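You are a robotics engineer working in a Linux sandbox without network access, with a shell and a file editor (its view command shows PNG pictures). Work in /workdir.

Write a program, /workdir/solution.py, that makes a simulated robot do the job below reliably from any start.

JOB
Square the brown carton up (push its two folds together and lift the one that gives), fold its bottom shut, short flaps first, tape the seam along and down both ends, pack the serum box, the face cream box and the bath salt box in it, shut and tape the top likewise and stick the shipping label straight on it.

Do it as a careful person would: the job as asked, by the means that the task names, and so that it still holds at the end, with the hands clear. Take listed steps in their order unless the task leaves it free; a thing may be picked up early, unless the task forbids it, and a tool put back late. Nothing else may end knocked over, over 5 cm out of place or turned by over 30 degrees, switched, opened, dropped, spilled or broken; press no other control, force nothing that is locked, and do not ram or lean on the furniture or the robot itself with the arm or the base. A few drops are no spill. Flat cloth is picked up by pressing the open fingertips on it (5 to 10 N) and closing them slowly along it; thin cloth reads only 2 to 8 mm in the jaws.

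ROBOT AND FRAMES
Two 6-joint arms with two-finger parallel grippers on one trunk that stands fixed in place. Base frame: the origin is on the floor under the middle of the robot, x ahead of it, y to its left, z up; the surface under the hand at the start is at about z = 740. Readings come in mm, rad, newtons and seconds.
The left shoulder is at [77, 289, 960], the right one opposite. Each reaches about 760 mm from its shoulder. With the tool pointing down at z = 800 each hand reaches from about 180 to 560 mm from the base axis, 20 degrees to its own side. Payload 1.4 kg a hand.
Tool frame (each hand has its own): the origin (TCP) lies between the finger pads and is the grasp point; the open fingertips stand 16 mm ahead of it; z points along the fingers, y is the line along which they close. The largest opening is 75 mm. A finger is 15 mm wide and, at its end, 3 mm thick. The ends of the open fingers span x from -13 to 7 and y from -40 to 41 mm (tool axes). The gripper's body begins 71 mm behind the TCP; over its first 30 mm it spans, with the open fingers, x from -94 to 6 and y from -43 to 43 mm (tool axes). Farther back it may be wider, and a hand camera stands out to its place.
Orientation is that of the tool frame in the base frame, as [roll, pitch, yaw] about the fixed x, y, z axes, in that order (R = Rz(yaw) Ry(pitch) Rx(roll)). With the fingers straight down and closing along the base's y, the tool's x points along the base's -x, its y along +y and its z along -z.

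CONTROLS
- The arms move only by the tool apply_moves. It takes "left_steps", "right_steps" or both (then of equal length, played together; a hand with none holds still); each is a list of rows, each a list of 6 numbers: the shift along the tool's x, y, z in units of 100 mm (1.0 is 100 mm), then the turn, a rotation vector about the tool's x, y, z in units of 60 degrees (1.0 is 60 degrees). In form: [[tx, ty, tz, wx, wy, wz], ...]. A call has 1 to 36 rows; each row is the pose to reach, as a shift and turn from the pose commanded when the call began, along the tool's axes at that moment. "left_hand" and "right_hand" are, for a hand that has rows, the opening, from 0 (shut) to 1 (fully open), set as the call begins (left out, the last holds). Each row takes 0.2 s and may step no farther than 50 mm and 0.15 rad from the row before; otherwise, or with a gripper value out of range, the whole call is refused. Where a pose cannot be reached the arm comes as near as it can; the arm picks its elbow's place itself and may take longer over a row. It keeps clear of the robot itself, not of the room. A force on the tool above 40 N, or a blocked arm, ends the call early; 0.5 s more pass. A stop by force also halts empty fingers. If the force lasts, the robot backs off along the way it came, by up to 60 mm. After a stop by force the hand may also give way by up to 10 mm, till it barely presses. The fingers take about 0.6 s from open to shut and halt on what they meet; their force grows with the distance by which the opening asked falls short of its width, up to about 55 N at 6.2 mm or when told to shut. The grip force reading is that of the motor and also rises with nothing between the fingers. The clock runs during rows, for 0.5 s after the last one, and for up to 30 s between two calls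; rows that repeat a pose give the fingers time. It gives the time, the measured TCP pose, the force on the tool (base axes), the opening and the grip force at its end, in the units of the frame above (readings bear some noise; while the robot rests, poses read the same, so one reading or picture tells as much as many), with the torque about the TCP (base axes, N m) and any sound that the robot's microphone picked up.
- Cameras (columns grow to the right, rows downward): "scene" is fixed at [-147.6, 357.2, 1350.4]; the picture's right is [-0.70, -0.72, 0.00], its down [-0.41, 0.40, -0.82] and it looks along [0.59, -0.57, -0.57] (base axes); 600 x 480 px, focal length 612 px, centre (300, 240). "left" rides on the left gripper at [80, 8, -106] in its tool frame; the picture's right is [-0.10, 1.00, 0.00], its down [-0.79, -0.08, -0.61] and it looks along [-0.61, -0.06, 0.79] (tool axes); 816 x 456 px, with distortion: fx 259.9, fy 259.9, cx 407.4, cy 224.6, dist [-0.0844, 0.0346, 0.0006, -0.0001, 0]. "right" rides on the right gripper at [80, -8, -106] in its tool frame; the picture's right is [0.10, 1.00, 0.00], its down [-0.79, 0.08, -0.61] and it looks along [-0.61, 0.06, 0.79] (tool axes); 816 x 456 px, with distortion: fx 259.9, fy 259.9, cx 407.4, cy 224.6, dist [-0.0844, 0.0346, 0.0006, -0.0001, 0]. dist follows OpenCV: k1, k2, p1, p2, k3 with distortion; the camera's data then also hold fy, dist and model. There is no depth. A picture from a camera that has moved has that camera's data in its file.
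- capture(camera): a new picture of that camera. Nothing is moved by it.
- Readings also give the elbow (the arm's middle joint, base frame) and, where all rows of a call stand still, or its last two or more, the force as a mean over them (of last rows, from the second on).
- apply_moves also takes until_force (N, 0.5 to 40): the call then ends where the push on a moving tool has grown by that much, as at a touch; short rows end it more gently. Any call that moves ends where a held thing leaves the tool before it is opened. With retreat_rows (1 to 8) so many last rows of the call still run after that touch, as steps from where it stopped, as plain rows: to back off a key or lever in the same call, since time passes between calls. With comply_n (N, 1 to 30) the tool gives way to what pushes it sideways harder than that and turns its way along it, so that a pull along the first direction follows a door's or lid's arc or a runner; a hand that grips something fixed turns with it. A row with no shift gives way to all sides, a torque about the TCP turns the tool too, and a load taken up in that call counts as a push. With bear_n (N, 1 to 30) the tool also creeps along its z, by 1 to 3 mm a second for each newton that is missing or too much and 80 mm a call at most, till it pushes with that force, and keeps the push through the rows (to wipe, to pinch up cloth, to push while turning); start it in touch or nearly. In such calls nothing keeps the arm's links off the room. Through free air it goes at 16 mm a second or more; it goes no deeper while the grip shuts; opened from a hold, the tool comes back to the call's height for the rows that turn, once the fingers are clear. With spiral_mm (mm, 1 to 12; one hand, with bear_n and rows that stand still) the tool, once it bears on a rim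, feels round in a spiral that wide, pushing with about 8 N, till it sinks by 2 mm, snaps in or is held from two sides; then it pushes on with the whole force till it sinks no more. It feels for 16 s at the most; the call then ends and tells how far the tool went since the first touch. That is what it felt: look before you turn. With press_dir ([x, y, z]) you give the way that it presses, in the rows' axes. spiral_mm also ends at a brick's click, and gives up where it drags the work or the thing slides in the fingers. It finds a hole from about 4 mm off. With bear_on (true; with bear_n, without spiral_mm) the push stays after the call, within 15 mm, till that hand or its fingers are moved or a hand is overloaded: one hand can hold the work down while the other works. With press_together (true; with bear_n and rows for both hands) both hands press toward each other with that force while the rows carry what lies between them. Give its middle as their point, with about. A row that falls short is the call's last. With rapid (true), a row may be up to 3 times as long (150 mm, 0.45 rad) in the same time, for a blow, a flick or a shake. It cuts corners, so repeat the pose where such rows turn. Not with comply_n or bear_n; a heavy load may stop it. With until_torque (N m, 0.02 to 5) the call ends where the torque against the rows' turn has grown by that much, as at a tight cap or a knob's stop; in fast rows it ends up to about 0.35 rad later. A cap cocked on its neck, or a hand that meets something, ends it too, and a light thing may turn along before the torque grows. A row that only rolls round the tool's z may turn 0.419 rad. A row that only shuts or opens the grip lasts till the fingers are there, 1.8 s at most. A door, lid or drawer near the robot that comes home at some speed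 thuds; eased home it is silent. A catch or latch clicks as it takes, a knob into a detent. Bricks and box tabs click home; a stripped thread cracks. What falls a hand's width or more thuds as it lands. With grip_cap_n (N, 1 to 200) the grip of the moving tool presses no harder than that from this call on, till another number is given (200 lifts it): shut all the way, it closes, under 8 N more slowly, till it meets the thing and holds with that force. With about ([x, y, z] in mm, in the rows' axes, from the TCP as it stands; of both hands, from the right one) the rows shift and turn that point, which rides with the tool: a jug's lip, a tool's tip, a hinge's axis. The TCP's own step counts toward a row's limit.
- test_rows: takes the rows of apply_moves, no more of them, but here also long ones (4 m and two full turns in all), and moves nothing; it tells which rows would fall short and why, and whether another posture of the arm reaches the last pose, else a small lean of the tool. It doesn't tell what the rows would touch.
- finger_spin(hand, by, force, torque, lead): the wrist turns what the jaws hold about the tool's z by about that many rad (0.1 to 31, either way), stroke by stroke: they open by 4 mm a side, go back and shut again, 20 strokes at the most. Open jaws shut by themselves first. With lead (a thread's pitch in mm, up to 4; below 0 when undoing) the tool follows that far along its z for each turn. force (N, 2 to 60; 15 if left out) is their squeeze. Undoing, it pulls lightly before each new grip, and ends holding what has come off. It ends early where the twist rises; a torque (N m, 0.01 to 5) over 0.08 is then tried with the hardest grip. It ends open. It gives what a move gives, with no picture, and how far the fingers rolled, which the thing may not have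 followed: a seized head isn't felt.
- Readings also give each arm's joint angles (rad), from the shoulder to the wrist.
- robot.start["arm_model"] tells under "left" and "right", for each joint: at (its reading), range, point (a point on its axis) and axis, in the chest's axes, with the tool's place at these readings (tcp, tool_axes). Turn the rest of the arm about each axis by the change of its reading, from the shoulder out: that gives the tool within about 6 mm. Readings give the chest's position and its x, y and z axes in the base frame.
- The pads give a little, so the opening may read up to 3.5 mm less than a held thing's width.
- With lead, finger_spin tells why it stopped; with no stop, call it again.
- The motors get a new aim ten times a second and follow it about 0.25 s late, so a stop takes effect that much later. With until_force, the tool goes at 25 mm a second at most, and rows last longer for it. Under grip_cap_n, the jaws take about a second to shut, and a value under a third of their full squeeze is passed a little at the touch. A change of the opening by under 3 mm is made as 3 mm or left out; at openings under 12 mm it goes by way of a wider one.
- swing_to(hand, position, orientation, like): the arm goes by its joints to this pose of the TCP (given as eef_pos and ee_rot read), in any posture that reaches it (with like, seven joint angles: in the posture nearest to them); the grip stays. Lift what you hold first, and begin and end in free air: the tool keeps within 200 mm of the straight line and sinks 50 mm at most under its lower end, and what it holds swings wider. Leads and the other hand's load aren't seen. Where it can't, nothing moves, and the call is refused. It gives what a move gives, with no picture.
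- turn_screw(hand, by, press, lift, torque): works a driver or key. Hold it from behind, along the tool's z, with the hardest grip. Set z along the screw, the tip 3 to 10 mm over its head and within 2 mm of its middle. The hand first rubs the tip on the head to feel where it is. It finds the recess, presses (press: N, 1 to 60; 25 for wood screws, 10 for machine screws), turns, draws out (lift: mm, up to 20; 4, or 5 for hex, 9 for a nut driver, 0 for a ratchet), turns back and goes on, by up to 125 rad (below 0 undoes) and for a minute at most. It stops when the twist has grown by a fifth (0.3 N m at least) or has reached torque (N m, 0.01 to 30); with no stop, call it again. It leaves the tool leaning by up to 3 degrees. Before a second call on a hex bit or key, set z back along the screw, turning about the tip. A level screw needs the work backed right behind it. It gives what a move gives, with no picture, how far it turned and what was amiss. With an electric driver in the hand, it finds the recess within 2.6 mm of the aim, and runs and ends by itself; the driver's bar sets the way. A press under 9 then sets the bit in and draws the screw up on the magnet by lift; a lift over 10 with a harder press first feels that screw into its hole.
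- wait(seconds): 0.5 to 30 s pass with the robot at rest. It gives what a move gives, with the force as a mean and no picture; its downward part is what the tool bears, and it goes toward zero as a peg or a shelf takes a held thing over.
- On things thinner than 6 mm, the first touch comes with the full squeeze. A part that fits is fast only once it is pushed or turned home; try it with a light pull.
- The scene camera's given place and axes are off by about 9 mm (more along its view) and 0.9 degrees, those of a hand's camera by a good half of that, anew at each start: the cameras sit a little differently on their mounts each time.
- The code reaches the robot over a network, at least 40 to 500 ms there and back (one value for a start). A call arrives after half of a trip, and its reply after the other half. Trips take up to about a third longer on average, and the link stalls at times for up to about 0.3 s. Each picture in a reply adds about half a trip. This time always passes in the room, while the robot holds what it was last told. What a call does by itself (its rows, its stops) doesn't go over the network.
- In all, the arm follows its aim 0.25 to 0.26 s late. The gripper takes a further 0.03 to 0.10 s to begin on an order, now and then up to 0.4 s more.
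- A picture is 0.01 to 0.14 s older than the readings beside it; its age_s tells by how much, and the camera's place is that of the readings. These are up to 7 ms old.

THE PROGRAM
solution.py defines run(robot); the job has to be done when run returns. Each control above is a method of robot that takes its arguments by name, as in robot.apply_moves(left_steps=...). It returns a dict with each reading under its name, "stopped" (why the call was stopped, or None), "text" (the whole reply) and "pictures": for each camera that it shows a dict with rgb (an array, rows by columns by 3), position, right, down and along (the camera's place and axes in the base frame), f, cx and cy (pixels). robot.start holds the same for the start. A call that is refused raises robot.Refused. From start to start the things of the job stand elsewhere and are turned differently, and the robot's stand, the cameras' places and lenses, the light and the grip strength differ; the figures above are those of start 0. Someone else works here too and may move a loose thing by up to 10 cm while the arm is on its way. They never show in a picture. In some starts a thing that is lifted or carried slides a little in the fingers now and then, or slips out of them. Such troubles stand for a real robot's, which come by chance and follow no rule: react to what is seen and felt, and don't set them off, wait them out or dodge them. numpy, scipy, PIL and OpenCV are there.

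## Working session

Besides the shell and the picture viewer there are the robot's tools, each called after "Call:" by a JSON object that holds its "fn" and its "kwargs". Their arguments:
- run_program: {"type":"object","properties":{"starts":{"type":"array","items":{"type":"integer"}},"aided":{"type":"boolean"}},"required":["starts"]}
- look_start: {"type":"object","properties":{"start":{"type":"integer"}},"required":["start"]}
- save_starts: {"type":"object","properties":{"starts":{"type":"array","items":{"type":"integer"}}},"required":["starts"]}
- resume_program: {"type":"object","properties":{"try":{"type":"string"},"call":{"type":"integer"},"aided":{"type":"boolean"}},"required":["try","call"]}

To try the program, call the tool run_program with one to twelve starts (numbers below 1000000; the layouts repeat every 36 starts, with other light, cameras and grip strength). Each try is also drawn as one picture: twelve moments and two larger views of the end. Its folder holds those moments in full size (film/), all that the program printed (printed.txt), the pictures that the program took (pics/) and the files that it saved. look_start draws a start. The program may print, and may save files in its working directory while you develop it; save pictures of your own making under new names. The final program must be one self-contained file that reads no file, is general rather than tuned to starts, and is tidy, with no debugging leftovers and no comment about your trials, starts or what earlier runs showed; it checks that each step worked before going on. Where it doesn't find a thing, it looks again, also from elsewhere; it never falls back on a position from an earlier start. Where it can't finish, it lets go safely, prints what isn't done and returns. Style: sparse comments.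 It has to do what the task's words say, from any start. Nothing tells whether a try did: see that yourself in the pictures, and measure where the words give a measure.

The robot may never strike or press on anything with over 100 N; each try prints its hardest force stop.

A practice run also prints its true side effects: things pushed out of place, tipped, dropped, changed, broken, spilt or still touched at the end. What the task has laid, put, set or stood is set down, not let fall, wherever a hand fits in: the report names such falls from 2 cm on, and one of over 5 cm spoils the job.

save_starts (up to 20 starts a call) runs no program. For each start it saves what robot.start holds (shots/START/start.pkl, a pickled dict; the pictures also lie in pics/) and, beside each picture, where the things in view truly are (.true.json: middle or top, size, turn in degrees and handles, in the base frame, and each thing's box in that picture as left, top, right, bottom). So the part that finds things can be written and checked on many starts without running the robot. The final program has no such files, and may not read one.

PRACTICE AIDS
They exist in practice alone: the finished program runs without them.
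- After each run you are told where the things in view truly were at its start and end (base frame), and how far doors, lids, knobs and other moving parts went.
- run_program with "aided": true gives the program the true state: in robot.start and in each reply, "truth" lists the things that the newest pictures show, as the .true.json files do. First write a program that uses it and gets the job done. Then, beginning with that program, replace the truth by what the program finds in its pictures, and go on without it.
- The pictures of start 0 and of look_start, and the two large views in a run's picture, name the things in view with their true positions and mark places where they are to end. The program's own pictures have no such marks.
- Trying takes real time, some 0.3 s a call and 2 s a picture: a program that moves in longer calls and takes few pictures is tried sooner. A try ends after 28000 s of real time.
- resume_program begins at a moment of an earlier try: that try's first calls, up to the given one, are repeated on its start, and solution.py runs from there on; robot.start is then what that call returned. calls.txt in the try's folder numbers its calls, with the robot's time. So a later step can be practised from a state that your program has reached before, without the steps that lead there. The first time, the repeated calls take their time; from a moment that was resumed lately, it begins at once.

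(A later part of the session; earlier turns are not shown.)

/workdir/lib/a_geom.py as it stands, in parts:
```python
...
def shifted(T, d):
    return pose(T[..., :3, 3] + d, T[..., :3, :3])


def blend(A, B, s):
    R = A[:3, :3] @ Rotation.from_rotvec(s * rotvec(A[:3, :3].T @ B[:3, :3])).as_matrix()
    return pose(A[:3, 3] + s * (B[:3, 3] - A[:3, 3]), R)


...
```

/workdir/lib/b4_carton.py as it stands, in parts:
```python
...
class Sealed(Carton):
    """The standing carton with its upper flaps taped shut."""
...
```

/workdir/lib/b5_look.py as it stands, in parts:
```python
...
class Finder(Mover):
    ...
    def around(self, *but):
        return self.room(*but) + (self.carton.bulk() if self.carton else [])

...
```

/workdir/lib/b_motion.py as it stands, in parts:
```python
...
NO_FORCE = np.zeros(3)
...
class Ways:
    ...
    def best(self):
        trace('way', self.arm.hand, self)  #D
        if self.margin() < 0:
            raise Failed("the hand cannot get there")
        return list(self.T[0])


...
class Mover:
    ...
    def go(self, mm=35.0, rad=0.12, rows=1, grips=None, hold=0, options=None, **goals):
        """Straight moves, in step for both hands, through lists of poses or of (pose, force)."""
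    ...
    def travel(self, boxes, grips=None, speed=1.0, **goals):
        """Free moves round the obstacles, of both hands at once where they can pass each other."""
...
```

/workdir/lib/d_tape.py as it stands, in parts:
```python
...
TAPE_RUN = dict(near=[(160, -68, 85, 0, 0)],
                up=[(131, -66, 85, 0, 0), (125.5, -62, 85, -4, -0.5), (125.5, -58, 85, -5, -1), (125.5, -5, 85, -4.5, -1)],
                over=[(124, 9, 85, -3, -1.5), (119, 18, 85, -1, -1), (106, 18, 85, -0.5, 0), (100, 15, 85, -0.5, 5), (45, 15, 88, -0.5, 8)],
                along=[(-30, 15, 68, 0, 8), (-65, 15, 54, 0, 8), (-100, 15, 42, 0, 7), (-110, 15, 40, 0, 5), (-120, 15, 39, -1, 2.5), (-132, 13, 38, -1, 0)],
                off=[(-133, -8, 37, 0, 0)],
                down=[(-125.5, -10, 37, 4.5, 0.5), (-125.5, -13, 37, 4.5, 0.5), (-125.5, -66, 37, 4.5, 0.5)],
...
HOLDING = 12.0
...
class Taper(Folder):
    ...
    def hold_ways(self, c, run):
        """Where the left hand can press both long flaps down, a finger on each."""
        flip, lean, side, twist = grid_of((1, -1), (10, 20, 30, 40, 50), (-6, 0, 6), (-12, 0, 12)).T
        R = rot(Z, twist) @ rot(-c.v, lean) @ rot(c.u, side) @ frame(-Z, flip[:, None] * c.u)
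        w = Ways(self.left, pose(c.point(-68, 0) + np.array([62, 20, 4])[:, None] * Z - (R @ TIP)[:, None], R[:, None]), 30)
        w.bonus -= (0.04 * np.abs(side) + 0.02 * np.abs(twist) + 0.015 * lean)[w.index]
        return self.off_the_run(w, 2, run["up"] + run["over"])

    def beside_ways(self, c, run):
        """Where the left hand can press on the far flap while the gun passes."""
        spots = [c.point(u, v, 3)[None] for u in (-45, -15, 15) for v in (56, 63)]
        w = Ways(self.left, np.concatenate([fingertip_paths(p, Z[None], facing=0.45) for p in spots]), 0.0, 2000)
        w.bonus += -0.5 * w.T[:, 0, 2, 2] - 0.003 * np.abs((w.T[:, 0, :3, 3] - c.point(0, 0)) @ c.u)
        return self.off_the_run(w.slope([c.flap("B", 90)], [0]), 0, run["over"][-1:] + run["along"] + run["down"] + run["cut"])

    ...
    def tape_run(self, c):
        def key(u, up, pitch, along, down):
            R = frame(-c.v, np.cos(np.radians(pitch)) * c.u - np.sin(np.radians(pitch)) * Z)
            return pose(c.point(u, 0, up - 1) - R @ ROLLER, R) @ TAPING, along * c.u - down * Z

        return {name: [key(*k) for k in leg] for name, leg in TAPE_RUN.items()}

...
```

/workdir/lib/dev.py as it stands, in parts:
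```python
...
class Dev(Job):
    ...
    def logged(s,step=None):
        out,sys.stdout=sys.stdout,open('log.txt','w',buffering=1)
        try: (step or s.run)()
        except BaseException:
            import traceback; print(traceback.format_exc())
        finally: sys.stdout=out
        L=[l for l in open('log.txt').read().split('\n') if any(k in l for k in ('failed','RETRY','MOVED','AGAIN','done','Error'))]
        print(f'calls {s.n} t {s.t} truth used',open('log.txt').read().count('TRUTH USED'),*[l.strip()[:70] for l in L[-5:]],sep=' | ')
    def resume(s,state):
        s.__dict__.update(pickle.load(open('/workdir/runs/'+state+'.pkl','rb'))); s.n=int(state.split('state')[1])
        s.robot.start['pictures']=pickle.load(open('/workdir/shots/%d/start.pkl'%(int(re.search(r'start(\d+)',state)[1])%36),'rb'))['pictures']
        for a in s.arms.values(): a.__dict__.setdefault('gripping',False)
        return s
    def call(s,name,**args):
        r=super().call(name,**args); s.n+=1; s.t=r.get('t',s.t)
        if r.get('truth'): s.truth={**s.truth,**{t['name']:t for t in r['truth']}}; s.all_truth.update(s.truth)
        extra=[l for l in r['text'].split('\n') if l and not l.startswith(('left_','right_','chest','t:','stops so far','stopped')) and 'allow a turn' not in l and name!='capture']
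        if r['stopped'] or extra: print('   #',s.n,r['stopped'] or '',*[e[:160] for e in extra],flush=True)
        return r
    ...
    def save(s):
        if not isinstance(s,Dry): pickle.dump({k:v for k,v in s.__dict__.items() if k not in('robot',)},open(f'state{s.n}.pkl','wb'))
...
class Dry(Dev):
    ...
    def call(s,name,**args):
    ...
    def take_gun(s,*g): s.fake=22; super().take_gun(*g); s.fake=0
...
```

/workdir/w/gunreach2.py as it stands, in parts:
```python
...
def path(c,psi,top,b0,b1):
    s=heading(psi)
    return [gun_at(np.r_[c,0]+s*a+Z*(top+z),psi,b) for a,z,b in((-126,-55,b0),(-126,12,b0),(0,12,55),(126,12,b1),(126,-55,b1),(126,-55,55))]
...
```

```bash
cd /workdir/lib; cat c_flaps.py h_square.py
```

```text
from b5_look import *


# ---------------------------------------------------------------- the flaps

FOLDER = dict(L="left", B="left", R="right", F="right")
LONG_ANGLES = np.array([20.0, 45, 65, 84])
# Radius, angle, push and the share of the flap's first angle. In turn one finger backs its flap low down while the other bends its own.
SPREADING = dict(right=np.array([(94, 0, 0, 1), (62, 6, 0, 1), (62, -32, 6, 0), (62, -32, 6, 0), (62, -4, 0, 0), (38, -2, 0, 0), (38, -24, 6, 0),
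                                 (38, -24, 6, 0), (38, 2, 0, 0)]),
                 left=np.array([(94, 0, 0, 1), (38, 10, 0, 1), (38, -12, 6, 1), (38, -12, 6, 1), (38, 6, 0, 1), (62, 4, 0, 1), (62, -32, 6, 0),
                                (62, -32, 6, 0), (62, -2, 0, 0)]))
SHORT_ANGLES = np.array([0.0, 25, 50, 75, 100, 128])


class Folder(Finder):
    def shift_ways(self, hand, name, c, goal):
        grid = np.r_[grid_of((-30, 0, 30), (48,), (-30, -15, 0, 15, 30), (1, -1)), grid_of((-101,), (56,), (-90, -70, -50), (1, -1))]
        start, end = (one.flap_grasp(name, c.angle[name], *grid.T) for one in (c, goal))
        w = Ways(self.arms[hand], np.stack([start @ pose([0, 0, -58]), start, end, end @ pose([0, 0, -58])], 1), 30)
        w.bonus -= 0.005 * (np.abs(grid[:, 0]) + np.abs(grid[:, 2]))[w.index]
        return w.clear("carton", c.parts(name), 12, [0, 1]).clear("room", self.room(), 25)

    def shift(self):
        """Slides the standing carton to its place by one of its long flaps."""
        c = self.carton
        w = max((self.shift_ways(h, k, c, Carton(self.stand, c.rim)) for h in HANDS for k in "FB"), key=lambda w: w.score()[0])
        hand, T = w.arm.hand, w.best()
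        self.approach_carton(lambda: self.reach(hand, T[0], 36), [hand])
        self.go(mm=15, **{hand: T[1]})
        self.grip(hand, 25, 4)
        self.go(mm=10, rad=0.05, hold=1, **{hand: [shifted(T[1], 4 * Z), shifted(T[2], 4 * Z), T[2]]})
        self.show('shifted')  #D
        c.state = np.r_[self.stand, c.state[3:]]
        self.ungrip(hand, 36, 2)
        self.go(mm=22, **{hand: T[3]})

    def centre(self, margin=lambda c: 1.0):
        """Shifts the carton back to its stand if it has strayed far, or to where the arms have little margin."""
        def fine():
            off = strayed(self.carton.state, self.stand) + 1.5 * abs(self.carton.yaw - self.stand[2])
            return off < 14 or off < 48 and margin(self.carton) > 0.25

        self.persist(self.shift, self.track, fine)

    def reach_flaps(self, opening, goals):
        grips, goals = dict.fromkeys(HANDS, opening), {FOLDER[k]: T for k, T in goals.items()}
        self.approach_carton(lambda: self.travel(self.around(), grips, **goals), HANDS)

    def spread(self, names):
        """Bends two opposite flaps outward, the left hand's named first."""
        c, ways, forces = self.carton, [], {}
        for name in names:
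            keys, (at, out, half), first = SPREADING[FOLDER[name]], c.hinge(name), max(c.angle[name], 0.0)
            radius, angles, forces[name] = keys[:, :1], keys[:, 1] + first * keys[:, 3], keys[:, 2:3] * out * half / 110
            d, n = c.flap_axes(name, angles)
            T = fingertip_paths(at + radius * d - 2 * n, -n, facing=-0.45)
            T[:, 0, :3, 3] -= (12 + 0.3 * first) * out
            pushing = np.flatnonzero(keys[:, 2])
            w = Ways(self.arms[FOLDER[name]], T).slope([c.flap(name, a) for a in angles[pushing]], pushing, 0.2)
            ways.append(w.clear("carton", c.parts(name), 15).clear("room", self.room(), 25))
        paths = dict(zip(names, best_pair(*ways, (0, 1, 4))))
        self.reach_flaps(0, {k: T[0] for k, T in paths.items()})
        self.go(mm=11, rows=2, **{FOLDER[k]: list(zip(T, forces[k])) for k, T in paths.items()})
        self.show('spread')  #D
        self.go(**{FOLDER[k]: T[0] for k, T in paths.items()})
        c.angle.update(dict.fromkeys(names, -14.0))

    def short_ways(self, c):
        grid = grid_of((-12, 0, 12, 24, 36), (-8, 0, 8, 16), (-12, -6, 0, 6, 12), (-14, 0, 14), (-34, -24))
        first, final, pitch, twist, aside = grid.T
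        ways = []
        for name in "LR":
            at, out, _ = c.hinge(name)
            d, n = c.flap_axes(name, np.r_[min(c.angle[name], 0), SHORT_ANGLES[1:]])
            lean = first[:, None] + (final - first)[:, None] * SHORT_ANGLES / SHORT_ANGLES[-1]
            R = rot(Z, twist)[:, None] @ rot(np.cross(Z, out), lean) @ rot(out, pitch)[:, None] @ frame(-Z, -c.across)
            outward = np.sign(R[0, 0, :, 1] @ out)
            tips = np.tile(at + 55 * d + 3.5 * n, (len(grid), 1, 1))
            tips[:, -1] = at - 15 * out - 38 * Z - 29 * outward * R[:, -1, :, 1]
            w = Ways(self.arms[FOLDER[name]], pose(tips + aside[:, None, None] * c.across - R @ (TIP - 39 * outward * Y), R), 75)
            w.bonus -= 0.01 * (np.abs(twist) + np.abs(final) + 2 * np.maximum(-first, 0))[w.index]
            ways.append(w.clear("flaps", [c.flap(k, -12) for k in "FB"], 14).clear("room", self.room(), 25, [0, -1]))
        return ways

    def fold_short(self):
        """Each open hand bends a short flap in with its inner finger, then pinches it toward its wall."""
        c = self.carton
        paths = dict(zip("LR", best_pair(*self.short_ways(c), (-3, -2))))
        normals = {k: c.flap_axes(k, SHORT_ANGLES)[1] for k in paths}
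        push = np.interp(SHORT_ANGLES, [0, 25, 100, 128], [0, 3.2, 4.2, 3.5])[:, None]
        self.reach_flaps(75, {k: shifted(T[0], 22 * normals[k][0]) for k, T in paths.items()})
        self.go(mm=12, **{FOLDER[k]: list(zip(T, -push * normals[k])) + [(T[-1], -2 * Z)] for k, T in paths.items()})
        self.show('in')  #D
        self.go(grips=dict.fromkeys(HANDS, 17), hold=5, options=dict(grip_cap_n=200))
        self.show('pinched')  #D
        c.angle.update({k: 91.0 if self.arms[FOLDER[k]].opening < 28 else 72.0 for k in paths})
        self.go(grips=dict.fromkeys(HANDS, 75), hold=2)
        self.go(**{FOLDER[k]: [T[-2], shifted(T[1], 40 * Z)] for k, T in paths.items()})

    def long_ways(self, c, name):
        """The left hand takes a long flap by its near end and rolls it in."""
        tilt, flip = grid_of((4, 8, 12, 16, 22, 30), (1, -1)).T
        angles = np.r_[c.angle[name], np.maximum(LONG_ANGLES, c.angle[name] + 2)]
        T = np.stack([c.flap_grasp(name, a, -103, 61, tilt - 90, flip) for a in angles], 1)
        w = Ways(self.left, np.concatenate([T[:, :1] @ pose([0, 0, -50]), T], 1), 4)
        w.margins["reach"] = w.margins["reach"] + 0.7
        return w.clear("flap", [c.flap("F" if name == "B" else "B")], 20).clear("room", self.room(), 25)

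    def fold_long(self, name):
        """Creases a long flap; the hand bears down on it, so that the carton neither slides nor tips."""
        c = self.carton
        near, *T = self.long_ways(c, name).best()
        self.approach_carton(lambda: self.reach("left", near, 36), ["left"])
        self.go(mm=15, left=T[0])
        self.grip("left", 45, 3)
        self.show('flap held')  #D
        with contextlib.suppress(Stopped):
            self.go(mm=12, rad=0.1, left=[(T[0], -6 * Z)] + [(K, -11 * Z) for K in T[1:]])
            self.call("wait", seconds=5)
        self.show('creased')  #D
        self.go(mm=12, left=[(T[-2], -6 * Z), (T[-3], -2 * Z)])
        c.angle[name] = 44.0
        self.ungrip("left", 24, 1, left=T[-3])
        self.go(mm=20, left=T[-3] @ pose([0, 0, -50]))

    def folded(self, names, least):
        return min(self.carton.angle[k] for k in names) > least

    def open_wide(self, names):
        def act():
            self.centre()
            self.spread(names)

        self.persist(act, self.track, lambda: max(self.carton.angle[k] for k in names) < -3)

    def fold_flaps(self):
        def short():
            self.open_wide("BF")
            self.centre(lambda c: min(w.margin() for w in self.short_ways(c)))
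            self.fold_short()

        def long(name):
            self.centre(lambda c: self.long_ways(c, name).margin())
            self.fold_long(name)

        self.persist(short, self.track, lambda: self.folded("LR", 80))
        for name in "BF":
            self.persist(lambda: long(name), self.track, lambda: self.folded(name, 36))
from g_pack import *


# ---------------------------------------------------------------- squaring the carton up

FLAT_BALLS = ground_balls(-110, 260, -126, 126)
RISING_ANGLES = np.array([0.0, 30, 60, 99])
# The fold's angle and the push on it, along and down. Past upright, only the push down keeps the carton from sliding.
CREASING = np.array([[80, 3.2, 1.5], [90, 2.8, 4], [99, 1.9, 7.5], [108, 1, 7], [117, 0.3, 6.5], [126, 0, 6], [136, 0, 6.5]])
OVER = np.array([14.0, 0, 56])


def backing_poses():
    """The left fingertips on the table at the near fold, in the flat carton's frame."""
    tilt, pitch, twist = grid_of((32, 40), (0, 12), (-15, 0, 15)).T
    R = rot(Z, twist) @ rot(X, pitch) @ rot(Y, -tilt) @ frame(-Z, -Y)
    return touching(np.array([[-134.0, 0, 35], [-112, 0, 0]]), Z, R[:, None]), -0.01 * (tilt + pitch + np.abs(twist))


FOLD_TURNS = grid_of((0, 12, 24, 34), (-12, 0, 12))
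AT_FOLD = (rot(Z, FOLD_TURNS[:, 1]) @ rot(X, FOLD_TURNS[:, 0]))[:, None] @ frame(-Z, -Y)


def lifting_poses(angles):
    """The shut right fingertips at the far fold as it rises."""
    a = np.radians(angles)
    tips = np.c_[112 + 150 * np.cos(a) + np.interp(angles, [0, 15], [0, 3]), 0 * a, np.maximum(150 * np.sin(a) - 2.5, 2)]
    return touching(tips, Z, np.broadcast_to(AT_FOLD, (len(AT_FOLD), len(a), 3, 3)))


def straddling_poses(angles):
    """The open right hand astride that fold, one finger behind it and one on top."""
    a, R = np.radians(angles), rot(Y, 18) @ AT_FOLD
    behind = np.c_[114 + 150 * np.cos(a) - 23 / np.tan(np.maximum(a, 1.25)), 0 * a, 150 * np.sin(a) - 19]
    outer = np.sign(R[..., :1, 1]) * R[..., 1]
    return touching(behind - 37.5 * outer, Z, np.broadcast_to(R, (len(R), len(a), 3, 3)))


def between(a, b, steps):
    """Places of the flat carton on its way from a to each of b, turning about its middle."""
    a, b = (np.r_["-1", p[..., :2] + 75 * heading(p[..., 2])[..., :2], p[..., 2:]] for p in (a, b))
    P = a + np.linspace(0, 1, steps)[:, None] * (b - a)[..., None, :]
    return P - 75 * heading(P[..., 2])


class Squarer(Packer):
    def square_ways(self, places, *but):
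        ways = []
        rising = np.concatenate([lifting_poses(RISING_ANGLES), shifted(straddling_poses(np.array([26.0, 80, 136])), np.outer([1, 0, 0], OVER))], 1)
        for arm, (local, bonus) in ((self.left, backing_poses()), (self.right, (rising, -0.01 * np.abs(FOLD_TURNS).sum(1)))):
            T = (placed(places)[..., None, None, :, :] @ local).reshape(-1, local.shape[1], 4, 4)
            w = Ways(arm, T, 0.0, len(T))
            w.bonus, w.size = bonus[w.index % len(local)], len(local)
            ways.append(w.clear("room", self.things("flat carton", *but), 20, slice(2)))
        return ways

    def flat_margins(self, P, *but):
        """How well the carton can be squared up at each of these places."""
        support = np.minimum(P[:, 0] - 85, np.minimum(P[:, 0] - 135 * heading(P[:, 2])[:, 0], P[:, 0] + 200 * heading(P[:, 2])[:, 0]) - 10)
        room = clearance(moved_balls(placed(P), ground_balls(-175, 100, -126, 126, 55)), self.things("flat carton", *but))
        return np.min([w.by_group(len(P), w.size) for w in self.square_ways(P, *but)] + [1 + (support - self.edge) / 30, room / 15], 0)

    def tip_margin(self, p, *but):
        return self.tip_ways(p, ON_FLAPS, "flat carton", *but).margin() + 0.2

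    def flat_place(self):
        """The best place for squaring the carton up and tipping it, and its margin."""
        now, best = self.places["flat carton"], np.array([480.0, -240, -82])
        for steps in (grid_of(range(-50, 51, 25), range(-125, 151, 25), range(-16, 17, 8)), grid_of(*[range(-16, 17, 8)] * 2, range(-6, 7, 3))):
            P = np.r_[[now], best + steps]
            path = moved_balls(placed(between(now, P, 5)), FLAT_BALLS)
            gaps = clearance(path, self.things(*MOVABLE))
            margin = np.minimum(self.flat_margins(P, *SIZES), 1 + np.min(gaps - np.minimum(gaps[:, :1], 20), 1) / 18)
            in_the_way = sum(clearance(path, [outline(name, self.places[name])]).min(1) < 10 for name in SIZES)
            in_the_way += sum(np.linalg.norm(P[:, :2] - 170 * heading(P[:, 2])[:, :2] - self.places[name][:2], axis=1) < 105 for name in SIZES)
            cost = 0.03 * in_the_way + np.linalg.norm((P - now) * [1, 1, 2], axis=1) / 2000 + np.abs(P[:, 2] + 75) / 400
            cost[0] -= 0.15
            short = np.argsort(cost - np.minimum(margin, 1.05))[:40]
            margin[short] = np.minimum(margin[short], [self.tip_margin(p, *SIZES) for p in P[short]])
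            i = short[np.argmin((cost - np.minimum(margin, 1.05))[short])]
            best = P[i]
        trace('flat', now, best, margin[i])  #D
        return best, margin[i]

    def drag_ways(self, hand, path, spots):
        points = [(placed(path) @ np.r_[u, v, 11, 1])[:, :3] for u, v in spots]
        w = Ways(self.arms[hand], np.concatenate([fingertip_paths(p, np.tile(Z, (len(p), 1)), facing=0.6) for p in points]))
        w.bonus -= 0.8 * w.T[:, 0, 2, 2]
        return w.clear("room", self.things("flat carton"), 20).slope([outline("flat carton", p) for p in path], range(len(path)), 0.1)

    def drag(self, goal):
        """Slides the flat carton under the fingertips: with both hands, which turns it too, or else with the right."""
        now = self.places["flat carton"]
        path = between(now, goal, 4)
        ways = [self.drag_ways("left", path, [(-75, -25), (-75, 25), (-30, 0)]), self.drag_ways("right", path, [(225, 0), (170, 0)])]
        if min(w.margin() for w in ways) > 0.35:
            paths = dict(zip(HANDS, best_pair(*ways, (0, -1))))
        else:
            path = between(now, path[-1] + 75 * (heading(goal[2]) - heading(now[2])) + (now - goal) * Z, 4)
            paths = dict(right=self.drag_ways("right", path, [(75, 0)]).best())
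        above = {"left": resting_pose("left"), **{h: shifted(T[0], 45 * Z) for h, T in paths.items()}}
        self.approach("flat carton", lambda: self.travel(self.around(), dict.fromkeys(paths, 0), **above), list(paths), 25)
        self.go(mm=12, rows=3, **{h: [T[0], (T[0], -6 * Z)] for h, T in paths.items()})
        pull = {h: 2 * unit(T[-1][:3, 3] - T[0][:3, 3] + 1e-3) for h, T in paths.items()}
        self.go(mm=14, hold=2, **{h: [(K, pull[h] - 6 * Z) for K in T[1:-1]] + [(T[-1], -6 * Z)] for h, T in paths.items()})
        self.show('dragged')  #D
        self.places["flat carton"] = path[-1]
        self.go(rows=2, **{h: [T[-1], shifted(T[-1], 45 * Z)] for h, T in paths.items()})

    def arrange(self):
        """Makes room: the gun and the boxes go aside, and the flat carton to where both hands reach its folds."""
        self.leftmost = max(self.places[name][1] for name in SIZES)
        self.gun_home = self.places["gun"]
        self.move_gun(self.parking())
        self.choose_stand()
        (goal, margin), now = self.flat_place(), self.places["flat carton"]
        zone = lambda p, middle, half: (placed(p) @ pose([*middle, 0]), np.array([*half, 60.0]))
        zones = [zone(goal, (-160, 0), (88, 95)), zone(goal, (50, 0), (225, 140)), zone(self.stand, (0, 0), (150, 115)),
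                 zone(self.lying_place(*MOVABLE), (0, -32), (150, 130))]
        self.clear_away(zones + [zone(p, (75, 0), (193, 134)) for p in between(now, goal, 5)[1:]])

        def well_placed():
            p = self.places["flat carton"]
            return np.linalg.norm((p - goal) * [1, 1, 2]) < 9 or min(self.flat_margins(p[None])[0], self.tip_margin(p)) > min(0.7, 0.6 * margin)

        self.persist(lambda: self.drag(goal), lambda: self.locate("flat carton"), well_placed, 5)

    def crack(self, back, lifted, u):
        """Pushes the folds together in short shoves, ever harder, until the far one gives and rises along its arc."""
        fold = pose(self.right.at[:3, 3], lifted(0)[:3, :3])
        slip = (fold[:3, 3] - lifted(0)[:3, 3]) @ u * u
        backing = lambda force: (back, force * u - (4 + force / 8) * Z)
        shove = lambda force, lift: (shifted(fold, lift * Z), (0.5 + force * lift / 370) * Z - force * u)
        width = apart(self.left.at, self.right.at)[0]
        self.go(rows=2, left=[backing(8), backing(13)], right=[shove(8, 8), shove(13, 18)])
        for peak, rows in ((30, 2), (32, 3), (34, 3)):
            steps = [(0.75 * peak, 22), *[(peak, lift) for lift in np.linspace(27, 33, rows)], (12, 38)]
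            self.go(mm=20, left=[backing(force) for force, _ in steps] + [backing(7), backing(7)],
                    right=[shove(*step) for step in steps] + [(shifted(lifted(a), slip), self.raising(a, u, 7)) for a in (24, 40)])
            narrower = width - apart(self.left.at, self.right.at)[0]
            self.show(f'shove {peak} {narrower:.0f}')  #D
            if narrower > 48:
                raise Failed("the fingers slip off the fold")
            if narrower > 16:
                return slip
            self.go(rows=3, left=backing(13), right=shove(13, 18))
        self.go(rows=2, left=[backing(5)], right=[shove(5, 0), fold])
        raise Failed("the folds do not give")

    @staticmethod
    def raising(angle, u, force):
        return -force * unit(u * (220 + 150 * np.cos(np.radians(angle))) + 150 * np.sin(np.radians(angle)) * Z)

    def square(self):
        """Pushes the two folds together, lifts the far one and takes it past upright, since the creases spring back."""
        flat = self.carton is None
        place, first = (self.places["flat carton"], 0.0) if flat else (self.carton.state[:3], 90 - self.carton.shear)
        F, u = placed(place), heading(place[2])
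        left, right = self.square_ways(place[None])
        above, back = left.best()
        right.best()
        lifted, astride = (lambda angle, poses=poses: F @ poses(np.array([angle], float))[right.index[0], 0] for poses in (lifting_poses, straddling_poses))
        over = lambda: shifted(astride(max(first - 10, 12)), spun(F, OVER))
        near = dict(left=above, right=shifted(lifted(0), 24 * u + 35 * Z) if flat else over())
        go = lambda: self.travel(self.around(), dict(left=0, right=0 if flat else 75), **near)
        self.approach("flat carton", go, HANDS, 7) if flat else self.approach_carton(go, HANDS)
        self.go(mm=14, left=shifted(back, 8 * Z - 22 * u), right=shifted(near["right"], -27 * flat * Z))
        self.go(mm=4, left=[shifted(back, -22 * u), (shifted(back, -22 * u), -4 * Z)], right=shifted(near["right"], -35 * flat * Z))
        if flat:
            self.go(rows=4, hold=1, left=(back, 4 * u - 5 * Z), right=(lifted(0), -5 * u))
            self.show('touch')  #D
            back = pose(self.left.at[:3, 3], back[:3, :3])
            F, first = shifted(F, self.crack(back, lifted, u)), 36.0
            self.carton = Lying(np.r_[F[:2, 3], place[2]], ON_FLAPS)
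            del self.places["flat carton"]
            self.go(left=(back, 2 * u - 4 * Z), right=[(lifted(a), self.raising(a, u, 3)) for a in (55, 70, 85, 99)] +
                    [shifted(lifted(a), 6 * u) for a in (85, 70, 55, 42)] + [shifted(lifted(first), 25 * u), over()])
        self.go(rows=2, grips=dict(right=75), left=(back, 2 * u - 4 * Z), right=[over(), shifted(over(), -OVER[2] * Z)])
        self.show('astride')  #D
        keys = [(astride(angle), -along * u - down * Z) for angle, along, down in CREASING]
        self.go(mm=20, right=[(astride(a), self.raising(a, u, 2.5)) for a in np.arange(max(first - 8, 14), 75, 12)] + [k for k in keys[:3]])
        self.show('99')  #D
        self.go(left=[shifted(back, 10 * Z - 10 * u), shifted(back, 70 * Z - 55 * u), shifted(back, 150 * Z - 130 * u)])
        self.go(mm=14, right=keys[3:-1])
        self.go(mm=5, hold=1, right=keys[-1])
        self.show('136')  #D
        self.call("wait", seconds=self.creasing)
        self.creasing += 8
        self.go(mm=20, right=[(T, 0.6 * force) for T, force in keys[-2:2:-1]] + [astride(97), shifted(astride(92), 20 * u + 55 * Z)])

    def track_squared(self):
        c = self.carton
        if c is None:
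            return self.locate("flat carton")
        views = self.sight(corners(*c.bulk()[0], 25))
        self.carton, share, _ = self.likeliest(views, [c, *c.variants()], 80, 15)
        if share < 0.4:
            self.places["flat carton"], self.carton = c.state[:3], None
            if not self.spot("flat carton", views, 130, 30):
                self.carton = Lying(self.places.pop("flat carton"), ON_FLAPS)
                self.track()

    def square_up(self):
        self.arrange()
        self.creasing = 9.0
        self.persist(self.square, self.track_squared, lambda: self.carton and self.carton.shear < 4)
        self.stand_up()
```

```bash
cd /workdir/lib; cat f_turn.py g_pack.py i_label.py
```

```text
from d_tape import *


# ---------------------------------------------------------------- turning and shifting the carton

MOVABLE = ("flat carton", *SIZES)
CORNERS = np.array([[x, y, z] for x in (-113.5, 113.5) for y in (-78.5, 78.5) for z in (-54, 126)])
# Places of the standing carton at which both arms can fold and tape it, the handiest first.
STANDS = np.array([[466, -220, -53], [460, -235, -55], [450, -250, -57], [440, -265, -58], [428, -280, -60.0]])


def rolled(yaw, roll):
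    """The carton's axes; at a roll of 90 it stands bottom up, at 180 it lies open to the robot."""
    return rot(heading(yaw), -roll) @ np.column_stack([heading(yaw), -Z, heading(yaw + 90)])


def resting(corners, R):
    return TABLE - (corners @ R.T)[:, 2].min()


def ground_balls(u0, u1, v0, v1, up=10.0):
    """Small spheres along the outline of a rectangle."""
    P = pieces(rectangle(u0, u1, v0, v1, up))[0]
    return np.c_[P, np.full(len(P), 5.0)]


class Turner(Taper):
    def choose_stand(self):
        gap = clearance(moved_balls(placed(STANDS), ground_balls(-114, 114, -79, 79)), self.things(*MOVABLE))
        self.stand = STANDS[np.argmax(np.minimum(gap, 50) - 3 * np.arange(len(STANDS)))]
        trace('stand', self.stand, gap)  #D

    def tip_ways(self, place, rim, *but):
        """The hand's way from the upper flap of the lying carton: through the air, and then about the carton's foot."""
        grid = grid_of((8, 16, 24, 34), range(-45, 46, 15), (1, -1), (-15, 0, 15))
        first, skew, flip, aside = grid[grid[:, 1] * grid[:, 2] >= -15].T
        foot = np.array([0, -78.5, TABLE + 50 - rim])
        start, end = (np.r_[(p[:2] + (rolled(p[2], roll) @ foot)[:2]), p[2]] for p, roll in ((place, 180), (self.stand, 270)))
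        keys = []
        for roll, bend, share, lift in ((0, 0, 0, 0), (0, 0.7 * first, 0, 0), (first + 2, 0, 0.1, 22), (38 + first / 4, 0, 0.65, 32), (56, 0, 1, 20),
                                        (62, 0, 1, -1), (77, -4, 1, -1), (90, -10, 1, -1)):
            x, y, yaw = start + (end - start) * share
            K, D, H = (rolled(yaw, 180 + a + 0 * first) for a in (roll, roll + bend, np.maximum(roll + bend, first)))
            R = rot(H[:, :, 1], skew) @ frame(-H[:, :, 2], -flip[:, None] * H[:, :, 0])
            T = pose([x, y, TABLE + lift] + K @ ([0, 76.75, 50.5] - foot) + 58 * D[:, :, 2] + aside[:, None] * K[:, :, 0], R)
            keys += [T] if keys else [T @ pose([0, 0, -55]), T]
        w = Ways(self.right, np.stack(keys, 1), 40)
        w.bonus -= (0.015 * first + 0.005 * np.abs(skew) + 0.005 * np.abs(aside))[w.index]
        return w.clear("room", self.room(*but), 25)

    def tip_up(self):
        """Takes the lying carton by its upper flap and stands it up, that flap on top."""
        c = self.carton
        T = self.tip_ways(c.state[:3], c.rim).best()
        self.approach_carton(lambda: self.reach("right", T[0], 46), ["right"])
        self.go(mm=15, right=T[1])
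        self.grip("right", 30, 1, rows=3, right=T[1:3])
        self.show('gripped')  #D
        self.go(mm=16, rad=0.08, hold=1, right=[(K, f * Z) for K, f in zip(T[3:], (1.5, 1.5, 1.5, 0, -1, -3))])
        self.show('stands')  #D
        self.carton = Carton(self.stand, c.rim)
        self.ungrip("right", 40, 3, right=T[-1])
        self.go(mm=20, right=T[-1] @ pose([0, 0, -65]))

    def lying_place(self, *but):
        """Where the carton can be laid down and taken up again."""
        P = grid_of(np.arange(max(self.edge + 135, 440), 545, 20), np.arange(-300, -110, 30), (-90, -78, -65))
        margin = np.minimum(clearance(moved_balls(placed(P), ground_balls(-125, 125, -140, 75)), self.things(*but)) / 30, 1.2)
        cost = np.linalg.norm(P - self.stand, axis=1) / 500
        for i in np.flatnonzero(margin > 0.5 * margin.max()):
            margin[i] = min(margin[i], self.tip_ways(P[i], ON_BOTTOM, *but).margin())
        trace('lying', P[np.argmax(margin - cost)], margin[np.argmax(margin - cost)])  #D
        return P[np.argmax(margin - cost)]

    def lay_over(self, place, squeeze=5.0):
        """Pinches both end walls and rolls the carton away from the robot onto its side."""
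        c, pivot, yaw = self.carton, np.array([0.0, 50.0, 6.0]), place[2]
        end = place[:2] + (rolled(yaw, 180) @ pivot)[:2]
        stages = [(c.centre + (rolled(c.yaw, 90) @ pivot)[:2], c.yaw, 90, 0)]
        stages += [(end + s * heading(yaw + 90)[:2], yaw, roll, push)
                   for roll, s, push in ((90, -105, 0), (108, -105, 0.3), (128, -58, 1), (150, 8, 1), (165, 12, 0.3), (180, 0, 0.3))]
        P = np.array([np.r_[p, resting(CORNERS - pivot, rolled(y, roll))] for p, y, roll, _ in stages])
        yaws, rolls, push = np.array([s[1:] for s in stages], float).T
        walls = [box(p + rolled(y, r) @ ([0, 0, 36] - pivot), rolled(y, r), [113.5, 85, 95]) for p, y, r in zip(P, yaws, rolls)]
        along = np.interp(rolls, [90, 140, 180], [-0.6, 0.4, 0])
        turns = np.array([rot(Z, k * (yaws - yaw)) @ rot(heading(yaw), -a * along) for k in (1, 0.6) for a in (0, 20, 40)])
        paths, out = {}, {h: -SIDE[h] * heading(yaws) for h in HANDS}
        for h, n in out.items():
            w = Ways(self.arms[h], fingertip_paths(P + 113.5 * n, n, turns, 0.2))
            w.margins["corner"] = np.abs(dot(w.T[..., :3, 1], n)).min(1) / 0.4
            w.bonus += 0.6 * rotvec(w.T[:, 1, :3, :3] @ np.swapaxes(w.T[:, 3, :3, :3], 1, 2)) @ heading(yaw)
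            paths[h] = w.slope(walls, range(len(P))).clear("room", self.room(), 20).best()
        near = {h: shifted(T[0], 30 * out[h][0]) for h, T in paths.items()}
        self.approach_carton(lambda: self.travel(self.around(), dict.fromkeys(HANDS, 0), **near), HANDS)
        self.go(mm=12, **{h: shifted(T[0], 3 * out[h][0]) for h, T in paths.items()})
        keys = {h: [(T, -squeeze * n - p * Z) for T, n, p in zip(paths[h], out[h], push)] for h in HANDS}
        self.go(rows=4, hold=1, **{h: k[0] for h, k in keys.items()})
        self.show('pinch')  #D
        self.carton = Lying(place, ON_BOTTOM)
        self.go(mm=16, hold=1, **{h: k[1:] for h, k in keys.items()})
        self.show('lying')  #D
        self.go(rows=3, **{h: [T[-1], shifted(T[-1], 30 * out[h][-1] + 10 * Z)] for h, T in paths.items()})

    def stand_up(self):
        lying = self.carton
        self.persist(self.tip_up, lambda: self.track(lying), lambda: not isinstance(self.carton, Lying))

    def turn_over(self):
        standing, place = self.carton, self.lying_place()
        self.persist(lambda: self.lay_over(place), lambda: self.track(standing), lambda: isinstance(self.carton, Lying))
        self.stand_up()
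from f_turn import *


# ---------------------------------------------------------------- the boxes

# Each box's turn and its way down as (height over the floor, across the carton, lean). The short flaps need both ends free.
PACKED = {"bath salt box": (180, [(198, 8, 20), (143, 16, 24), (93, 28, 26), (22, 37, 26), (0, 38, 26)]),
          "face cream box": (180, [(198, -5, 12), (143, -10, 6), (93, -16, 2), (30, -19, 0), (0, -12, 0)]),
          "serum box": (-90, [(198, -5, 0), (143, -5, 0), (93, -5, 0), (63, -5, 0), (41, -7, 0)])}
FLOOR = TABLE + 7


def box_grasps(size, tilts, leans=(0,), offsets=(0,)):
    """Tool poses round the box's middle, closing across its width."""
    turns = (0, 90, 180, 270) if size[0] == size[1] else (0, 180)
    grid = grid_of(turns, tilts, leans, offsets)
    turn, tilt, lean, offset = grid.T
    T = pose(np.outer(offset, X) + (size[2] / 2 - 3) * Z, rot(X, lean) @ rot(Y, tilt) @ frame(-Z, X))
    return pose(R=rot(Z, turn)) @ T, grid


def box_balls(size):
    r = min(size[1], size[2]) / 2
    return np.array([[x, y, 0, r * 1.15] for x in np.linspace(-1, 1, 3) * (size[0] / 2 - r) for y in (r - size[1] / 2, size[1] / 2 - r)])


def box_at(name, p):
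    return placed(p, TABLE + SIZES[name][2] / 2)


def gape(name, spare=22):
    return min(SIZES[name][1] + spare, 75)


class Packer(Turner):
    def pick_ways(self, hand, name, places, G, boxes):
        T = (box_at(name, places)[..., None, :, :] @ G).reshape(-1, 4, 4)
        w = Ways(self.arms[hand], np.stack([T @ pose([0, 0, -55]), T], 1), gape(name), len(T))
        return w.clear("room", boxes, 10)

    def packing(self, name, c):
        """Grasps of a box and, for each, the right hand's best way down into the carton."""
        size, (turn, way) = SIZES[name], PACKED[name]
        G, grid = box_grasps(size, (-5, 0, 5, 10, 15), offsets=(12, 22) if turn < 0 else (-10, -5, 0))
        keys = []
        for height, across, lean in way:
            R = rot(c.u, lean) @ rot(Z, c.yaw + turn)
            keys.append(pose(np.r_[c.point(0, across)[:2], FLOOR + height + np.abs(R[2]) @ size / 2], R))
        w = Ways(self.right, np.array(keys)[None] @ (pose(R=rot(Z, -grid[:, 0])) @ G)[:, None], gape(name, 9))
        w.bonus = -0.01 * np.abs(grid[w.index][:, [1, 3]]).sum(1)
        w.clear("carton", c.parts(), 10)
        return G[w.index], w

    def pack_plan(self, name):
        G, into = self.packing(name, self.carton)
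        w = self.pick_ways("right", name, self.places[name], G, self.around(name))
        w.margins["into"] = 1.3 + 2 * (into.score()[w.index] - into.score().max())
        w.prune()
        trace('pack', name, w, (into, w.index[0]))  #D
        return w.margin(), G[w.index[0]], into.T[w.index[0]]

    def restow(self, name, zones, urge):
        """Moves a box to a spot outside the zones; urge is how much it counts that the right hand can pack it from there."""
        size, now, boxes = SIZES[name], self.places[name], self.around(name)
        P = grid_of(np.arange(self.edge + 50, 560, 25), np.arange(-90, self.leftmost + 130, 25), range(0, 90 if size[0] == size[1] else 180, 30))
        balls = moved_balls(box_at(name, P), box_balls(size))
        gap = np.minimum(clearance(balls, boxes[1:]), clearance(balls, zones) + 18)
        P, gap = P[gap > min(18, gap.max() - 1)], gap[gap > min(18, gap.max() - 1)]
        upright = self.carton or Carton(self.stand, ON_BOTTOM, **dict.fromkeys("LRFB", -12))
        G, into = self.packing(name, upright)
        G = G[into.score() > into.score().max() - 0.02][:4]
        later = self.pick_ways("right", name, P, G, self.room(name, "flat carton") + upright.bulk()).by_group(len(P), len(G))
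        worth = urge * (later > 0.7) * np.minimum(later, 1.2) + np.minimum(gap, 40) / 100 - np.linalg.norm((P - now)[:, :2], axis=1) / 1000
        order = np.argsort(-worth)[:60]
        P, worth = np.r_[P[order], P[order] + 180 * Z], np.tile(worth[order], 2)
        G, grid = box_grasps(size, (0, 15, 30, 45), (-12, 0, 12), (0,) if size[0] < 80 else (-15, 0, 15))
        level = pose(G[:, :3, 3], rot(Z, grid[:, 0]) @ rot(X, -grid[:, 2]) @ rot(Z, -grid[:, 0]) @ G[:, :3, :3])
        plans = []
        for hand in HANDS:
            up = self.pick_ways(hand, name, now, G, boxes)
            up.bonus = -np.abs(grid[up.index]) @ [0, 0.004, 0.03, 0.005]
            up.prune(8)
            down = self.pick_ways(hand, name, P, level[up.index], boxes)
            i, j = np.divmod(down.index, len(up.index))
            down.margins["pick"], down.bonus = up.margin(j), up.bonus[j] + worth[i]
            i, j = divmod(down.prune().index[0], len(up.index))
            plans.append((down.score()[0] - 9 * (down.margin() < 0), down, G[up.index[j]], P[i]))
        _, down, grasp, spot = max(plans, key=lambda plan: plan[0])
        hand, (above, T) = down.arm.hand, down.best()
        trace('restow', name, hand, spot)  #D
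        self.pick(hand, name, grasp)
        self.travel(self.around(), **{hand: shifted(T, 45 * Z)})
        self.let_go(hand, name, [above, shifted(T, 14 * Z), T], 22)
        self.places[name] = spot

    def pick(self, hand, name, grasp):
        arm, size, at = self.arms[hand], SIZES[name], lambda: box_at(name, self.places[name]) @ grasp
        self.approach(name, lambda: self.reach(hand, at() @ pose([0, 0, -55]), gape(name)), [hand], 16)
        T, D = at(), inv(grasp)
        self.go(mm=20, **{hand: [T @ pose([0, 0, -40]), T]})
        width = self.grip(hand, 12, 6)
        self.show('grip')  #D
        if abs(width - size[1] + 1) > 6:
            raise Failed(f"the {name} is not in the hand")
        arm.hold(moved_balls(D, box_balls(size)), 1.0, D[:3, 3])
        arm.width, self.carried = size[1], (arm, name, T, self.places.pop(name))
        self.go(mm=25, **{hand: shifted(T, 50 * Z)})

    def let_go(self, hand, name, path, spare):
        arm = self.arms[hand]
        self.go(mm=16, **{hand: list(path[1:-1])})
        self.go(mm=8, hold=1, **{hand: (path[-1], -2 * Z)})
        self.show('down')  #D
        if arm.at[2, 3] > path[-1][2, 3] + 16:
            self.go(mm=22, **{hand: list(path[-2::-1])})
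            raise Failed(f"the {name} does not go down")
        arm.release()
        self.carried = None
        self.ungrip(hand, gape(name, spare), 3, **{hand: path[-1]})
        self.go(mm=22, **{hand: list(path[-2::-1])})

    def box_check(self, name):
        """After a mishap with a box: puts it back, or finds it if it has left the hand."""
        if self.carried:
            (arm, _, T, place), self.carried = self.carried, None
            if arm.opening > SIZES[name][1] - 8:
                self.go(**{arm.hand: shifted(arm.at, np.clip(self.carton.rim + 135 - arm.at[2, 3], 0, 200) * Z if self.over_carton(arm) else 0)})
                self.travel(self.around(), **{arm.hand: shifted(T, 45 * Z)})
                self.let_go(arm.hand, name, [T @ pose([0, 0, -55]), shifted(T, 14 * Z), T], 22)
                self.places[name] = place
                return
            arm.release()
            if self.over_carton(arm):
                return
            self.places[name] = np.r_[arm.at[:2, 3], place[2]]
        if name in self.places:
            self.locate(name)

    def over_carton(self, arm):
        c = self.carton
        return c and (np.abs((arm.at[:3, 3] - c.point(0, 0)) @ np.c_[c.u, c.v]) < [105, 70]).all()

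    def clear_away(self, zones):
        blocks = lambda name: clearance(moved_balls(box_at(name, self.places[name]), box_balls(SIZES[name])), zones) < -4
        for name in sorted(SIZES, key=lambda name: -self.places[name][1]):
            self.persist(lambda: self.restow(name, zones, 0.8), lambda: (self.carried or blocks(name)) and self.box_check(name),
                         lambda: not blocks(name))

    def pack(self, name):
        def act():
            self.open_wide("BF")
            self.open_wide("LR")
            self.centre()
            if self.pack_plan(name)[0] < 0.55:
                self.restow(name, [], 3.0)
            _, grasp, path = self.pack_plan(name)
            self.pick("right", name, grasp)
            self.travel(self.around(), right=path[0])
            self.let_go("right", name, path, 9)

        def review():
            self.box_check(name)
            self.track()

        self.persist(act, review, lambda: name not in self.places, 5)
from h_square import *


# ---------------------------------------------------------------- the label

# The fingers' way as (ahead, up): off the feeder from the label's free end, and down onto the flap from the carton's middle.
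PEEL = np.array([(0, 1), (-10, 21), (-40, 51), (-100, 71)], float)
LAY = np.array([(-42, 97), (-42, 60), (-52, 37), (-57, 22), (-85, 18), (-120, 42)], float)
LABEL_BESIDE = 37.0
LABEL_GRASPS = grid_of((22, 16), (-45, -30, -15, 0, 15, 30, 45), (1, -1))


class Labeller(Squarer):
    def label_poses(self, start, way, keys):
        pitch, twist, flip = LABEL_GRASPS.T
        side = np.cross(Z, way)
        R = frame(rot(side, pitch) @ way, flip[:, None] * side) @ rot(Y, twist)
        return pose(start + keys[:, :1] * way + keys[:, 1:] * Z, R[:, None])

    def peel_poses(self):
        p = self.places["label"]
        T = self.label_poses(put(placed(p), [-59, 0, 76]), heading(p[2]), PEEL)
        return np.concatenate([T[:, :1] @ pose([0, 0, -50]), T], 1)

    def lay_label(self):
        """Peels the label off its feeder and lays it along the far flap, its hanging end first."""
        c = self.carton
        lay = self.label_poses(c.point(0, LABEL_BESIDE), c.u, LAY)
        w = Ways(self.left, np.concatenate([self.peel_poses(), lay], 1), 26)
        w.bonus = np.abs(LABEL_GRASPS[w.index]) @ [0.03, -0.008, 0]
        w.clear("room", TOP + c.bulk(), 12, slice(5)).clear("things", self.things("label"), 12, slice(5)).best()
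        lay, peel = lay[w.index[0]], lambda: self.peel_poses()[w.index[0]]
        self.approach("label", lambda: self.reach("left", peel()[0], 26), ["left"], 16)
        self.go(mm=12, hold=1, left=[peel()[0], peel()[1]])
        self.grip("left", 200, 3)
        self.show('label pinched')  #D
        self.go(mm=8, left=list(peel()[2:]))
        self.left.hold(np.array([[x, 0, z, 30.0] for x in (-20, 20) for z in (50, 100)]))
        try:
            self.go(left=shifted(self.left.goal, 50 * Z))
            self.travel(self.around(), left=lay[0])
            self.go(mm=8, hold=1, left=list(lay[1:4]))
            self.show('label down')  #D
        finally:
            self.left.release()
        self.go(grips=dict(left=14), hold=2)
        self.go(mm=8, left=list(lay[4:]))

    def find_label(self):
        """The label's place on the carton, if it lies there."""
        c, shape = self.carton, label_shape(ON_BOTTOM - TABLE + 2, 0.0)
        views = self.sight(corners(*c.bulk()[0], 0), rise=70)
        plain = [v.filtered("plain") for v in views]
        p, score = search(plain, shape, np.r_[c.point(0, LABEL_BESIDE)[:2], c.yaw], 70, 45, 1)[0]
        p, share, _ = fit(plain, shape.model, p, shape.spread)
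        trace('label on carton', (p[:2] - c.centre) @ np.c_[c.u, c.v][:2], p[2] - c.yaw, share, score)  #D
        self.label_place = p if share > 0.3 and score > 0.5 else None

    def press_label(self):
        points = put(placed(self.label_place, ON_BOTTOM + 2), [[x, 0, 0] for x in (42, 0, -42)])
        ways = [Ways(arm, fingertip_paths(points, np.tile(Z, (3, 1)), facing=0.7)) for arm in self.arms.values()]
        for w in ways:
            w.bonus = -w.T[:, 0, 2, 2]
            w.slope([self.carton.bulk()[0]] * 3, range(3)).clear("room", self.room(), 25)
        w = max(ways, key=lambda w: w.score()[0])
        hand, keys = w.arm.hand, w.best()
        self.reach(hand, shifted(keys[0], 30 * Z), 0)
        for T in keys:
            self.go(mm=12, rows=2, **{hand: [shifted(T, 18 * Z), T, (T, -7 * Z), (T, -7 * Z), T, shifted(T, 18 * Z)]})

    def label(self):
        def review():
            self.find_label()
            if self.label_place is None:
                self.locate("label")

        self.label_place = None
        self.persist(self.lay_label, review, lambda: self.label_place is not None, 3)
        self.persist(self.press_label, self.find_label)
```

```bash
cd /workdir; cat > solution.py <<'EOF'
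import sys; sys.path.insert(0,'/workdir/lib')
from dev import *
import d_tape
class E(Dev):
    def roller(s,tag):
        super().roller(tag); s.save()
        if tag in('off','d1','d2','d3','cut'): s.call('capture',camera='scene')
    def exp(s):
        s.take_gun()
        TAPE_RUN.update(d1=[(-125.5,-10,37,4.5,.5),(-125.5,-13,37,6,.5),(-125.5,-45,37,6,.5)],d2=[(-125.5,-70,37,6,.5)],d3=[(-125.5,-88,37,6,.5)])
        c=s.carton; run=s.tape_run(c)
        (above, halfway, down), (press,) = s.hold_ways(c, run).best(), s.beside_ways(c, run).best()
        s.travel(s.around(), dict(left=75), left=above)
        s.go(mm=10, left=[(blend(above, halfway, 0.5), NO_FORCE), (halfway, -7 * Z)])
        s.go(rows=3, grips=dict(left=26), left=(down, -13 * Z))
        s.carton = Sealed(c.state, c.rim)
        s.travel(s.around(), right=run["near"][0][0])
        for leg in ("up", "over"):
            s.go(mm=10, right=run[leg]); s.roller(leg)
        s.go(mm=14, left=[down, shifted(down, 30 * Z)])
        s.go(grips=dict(left=0), left=shifted(press, 30 * Z))
        s.go(mm=12, rows=3, left=[press, (press, -HOLDING * Z)])
        for leg in ("along", "off", "d1","d2","d3"):
            s.go(mm=10, right=run[leg]); s.roller(leg)
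        TAPE_RUN.update(cut=[(-125.5,-88,p,6,.5) for p in (42,47,52)])
        run=s.tape_run(c)
        for k in run['cut']:
            if s.heard.endswith('snap'): break
            s.go(right=k); s.roller('cut')
        s.go(mm=14, right=run["away"]); s.roller('cut')
def run(robot):
    j=E(robot).resume('080_start32/state175')
    j.logged(j.exp)
EOF
cat w/t_ends.py; cat w/lg.sh
```

```text
from lload import *
def wall_image(v,c,s):
    vs,ds=np.arange(-80,80,.5),np.arange(-25,100,.5)
    P=c.point(0,0)+np.where(ds>0,114,114+ds)[:,None,None]*s*c.u+vs[None,:,None]*c.v-np.maximum(ds,0)[:,None,None]*Z
    im=pick_pixels(v.rgb,v.project(P))[...,::-1].copy(); im[~v.shows(P,c.model(c.state)[1])]//=4
    for d in range(0,100,10): im[int((d+25)*2),:12 if d%50 else 30]=255
    return cv2.convertScaleAbs(im,alpha=1.4)
if __name__=='__main__':
    ims=[];lab=[]
    for f in [f for p in sys.argv[1:] for f in (glob.glob('/workdir/runs/'+p) if 'pkl' in p else logs('tape',p))]:
        D=lload(f); c=Sealed(D['p'],D['carton'].rim)
        for s in (-1,1):
            v=max(D['views'],key=lambda v:s*unit(v.eye-c.point(114*s,0,-30))@c.u); ims.append(wall_image(v,c,s)[::2,::2] if 'half' in os.environ else wall_image(v,c,s)); lab.append(D['tag'][4:]+' '+'LR'[s>0])
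    mont(ims,8 if 'half' in os.environ else 4,'a.png',1.0,lab)
d=$(ls -d /workdir/runs/* | tail -1); [ -n "$1" ] && d=/workdir/runs/$1
grep -v "othe[0-9-]" $d/log.txt | sed -E 's/, /,/g; s/ t=[0-9.]+//; s/; the commanded pose is now the measured one//; s/  +/ /g' | cut -c1-${2:-190}
```

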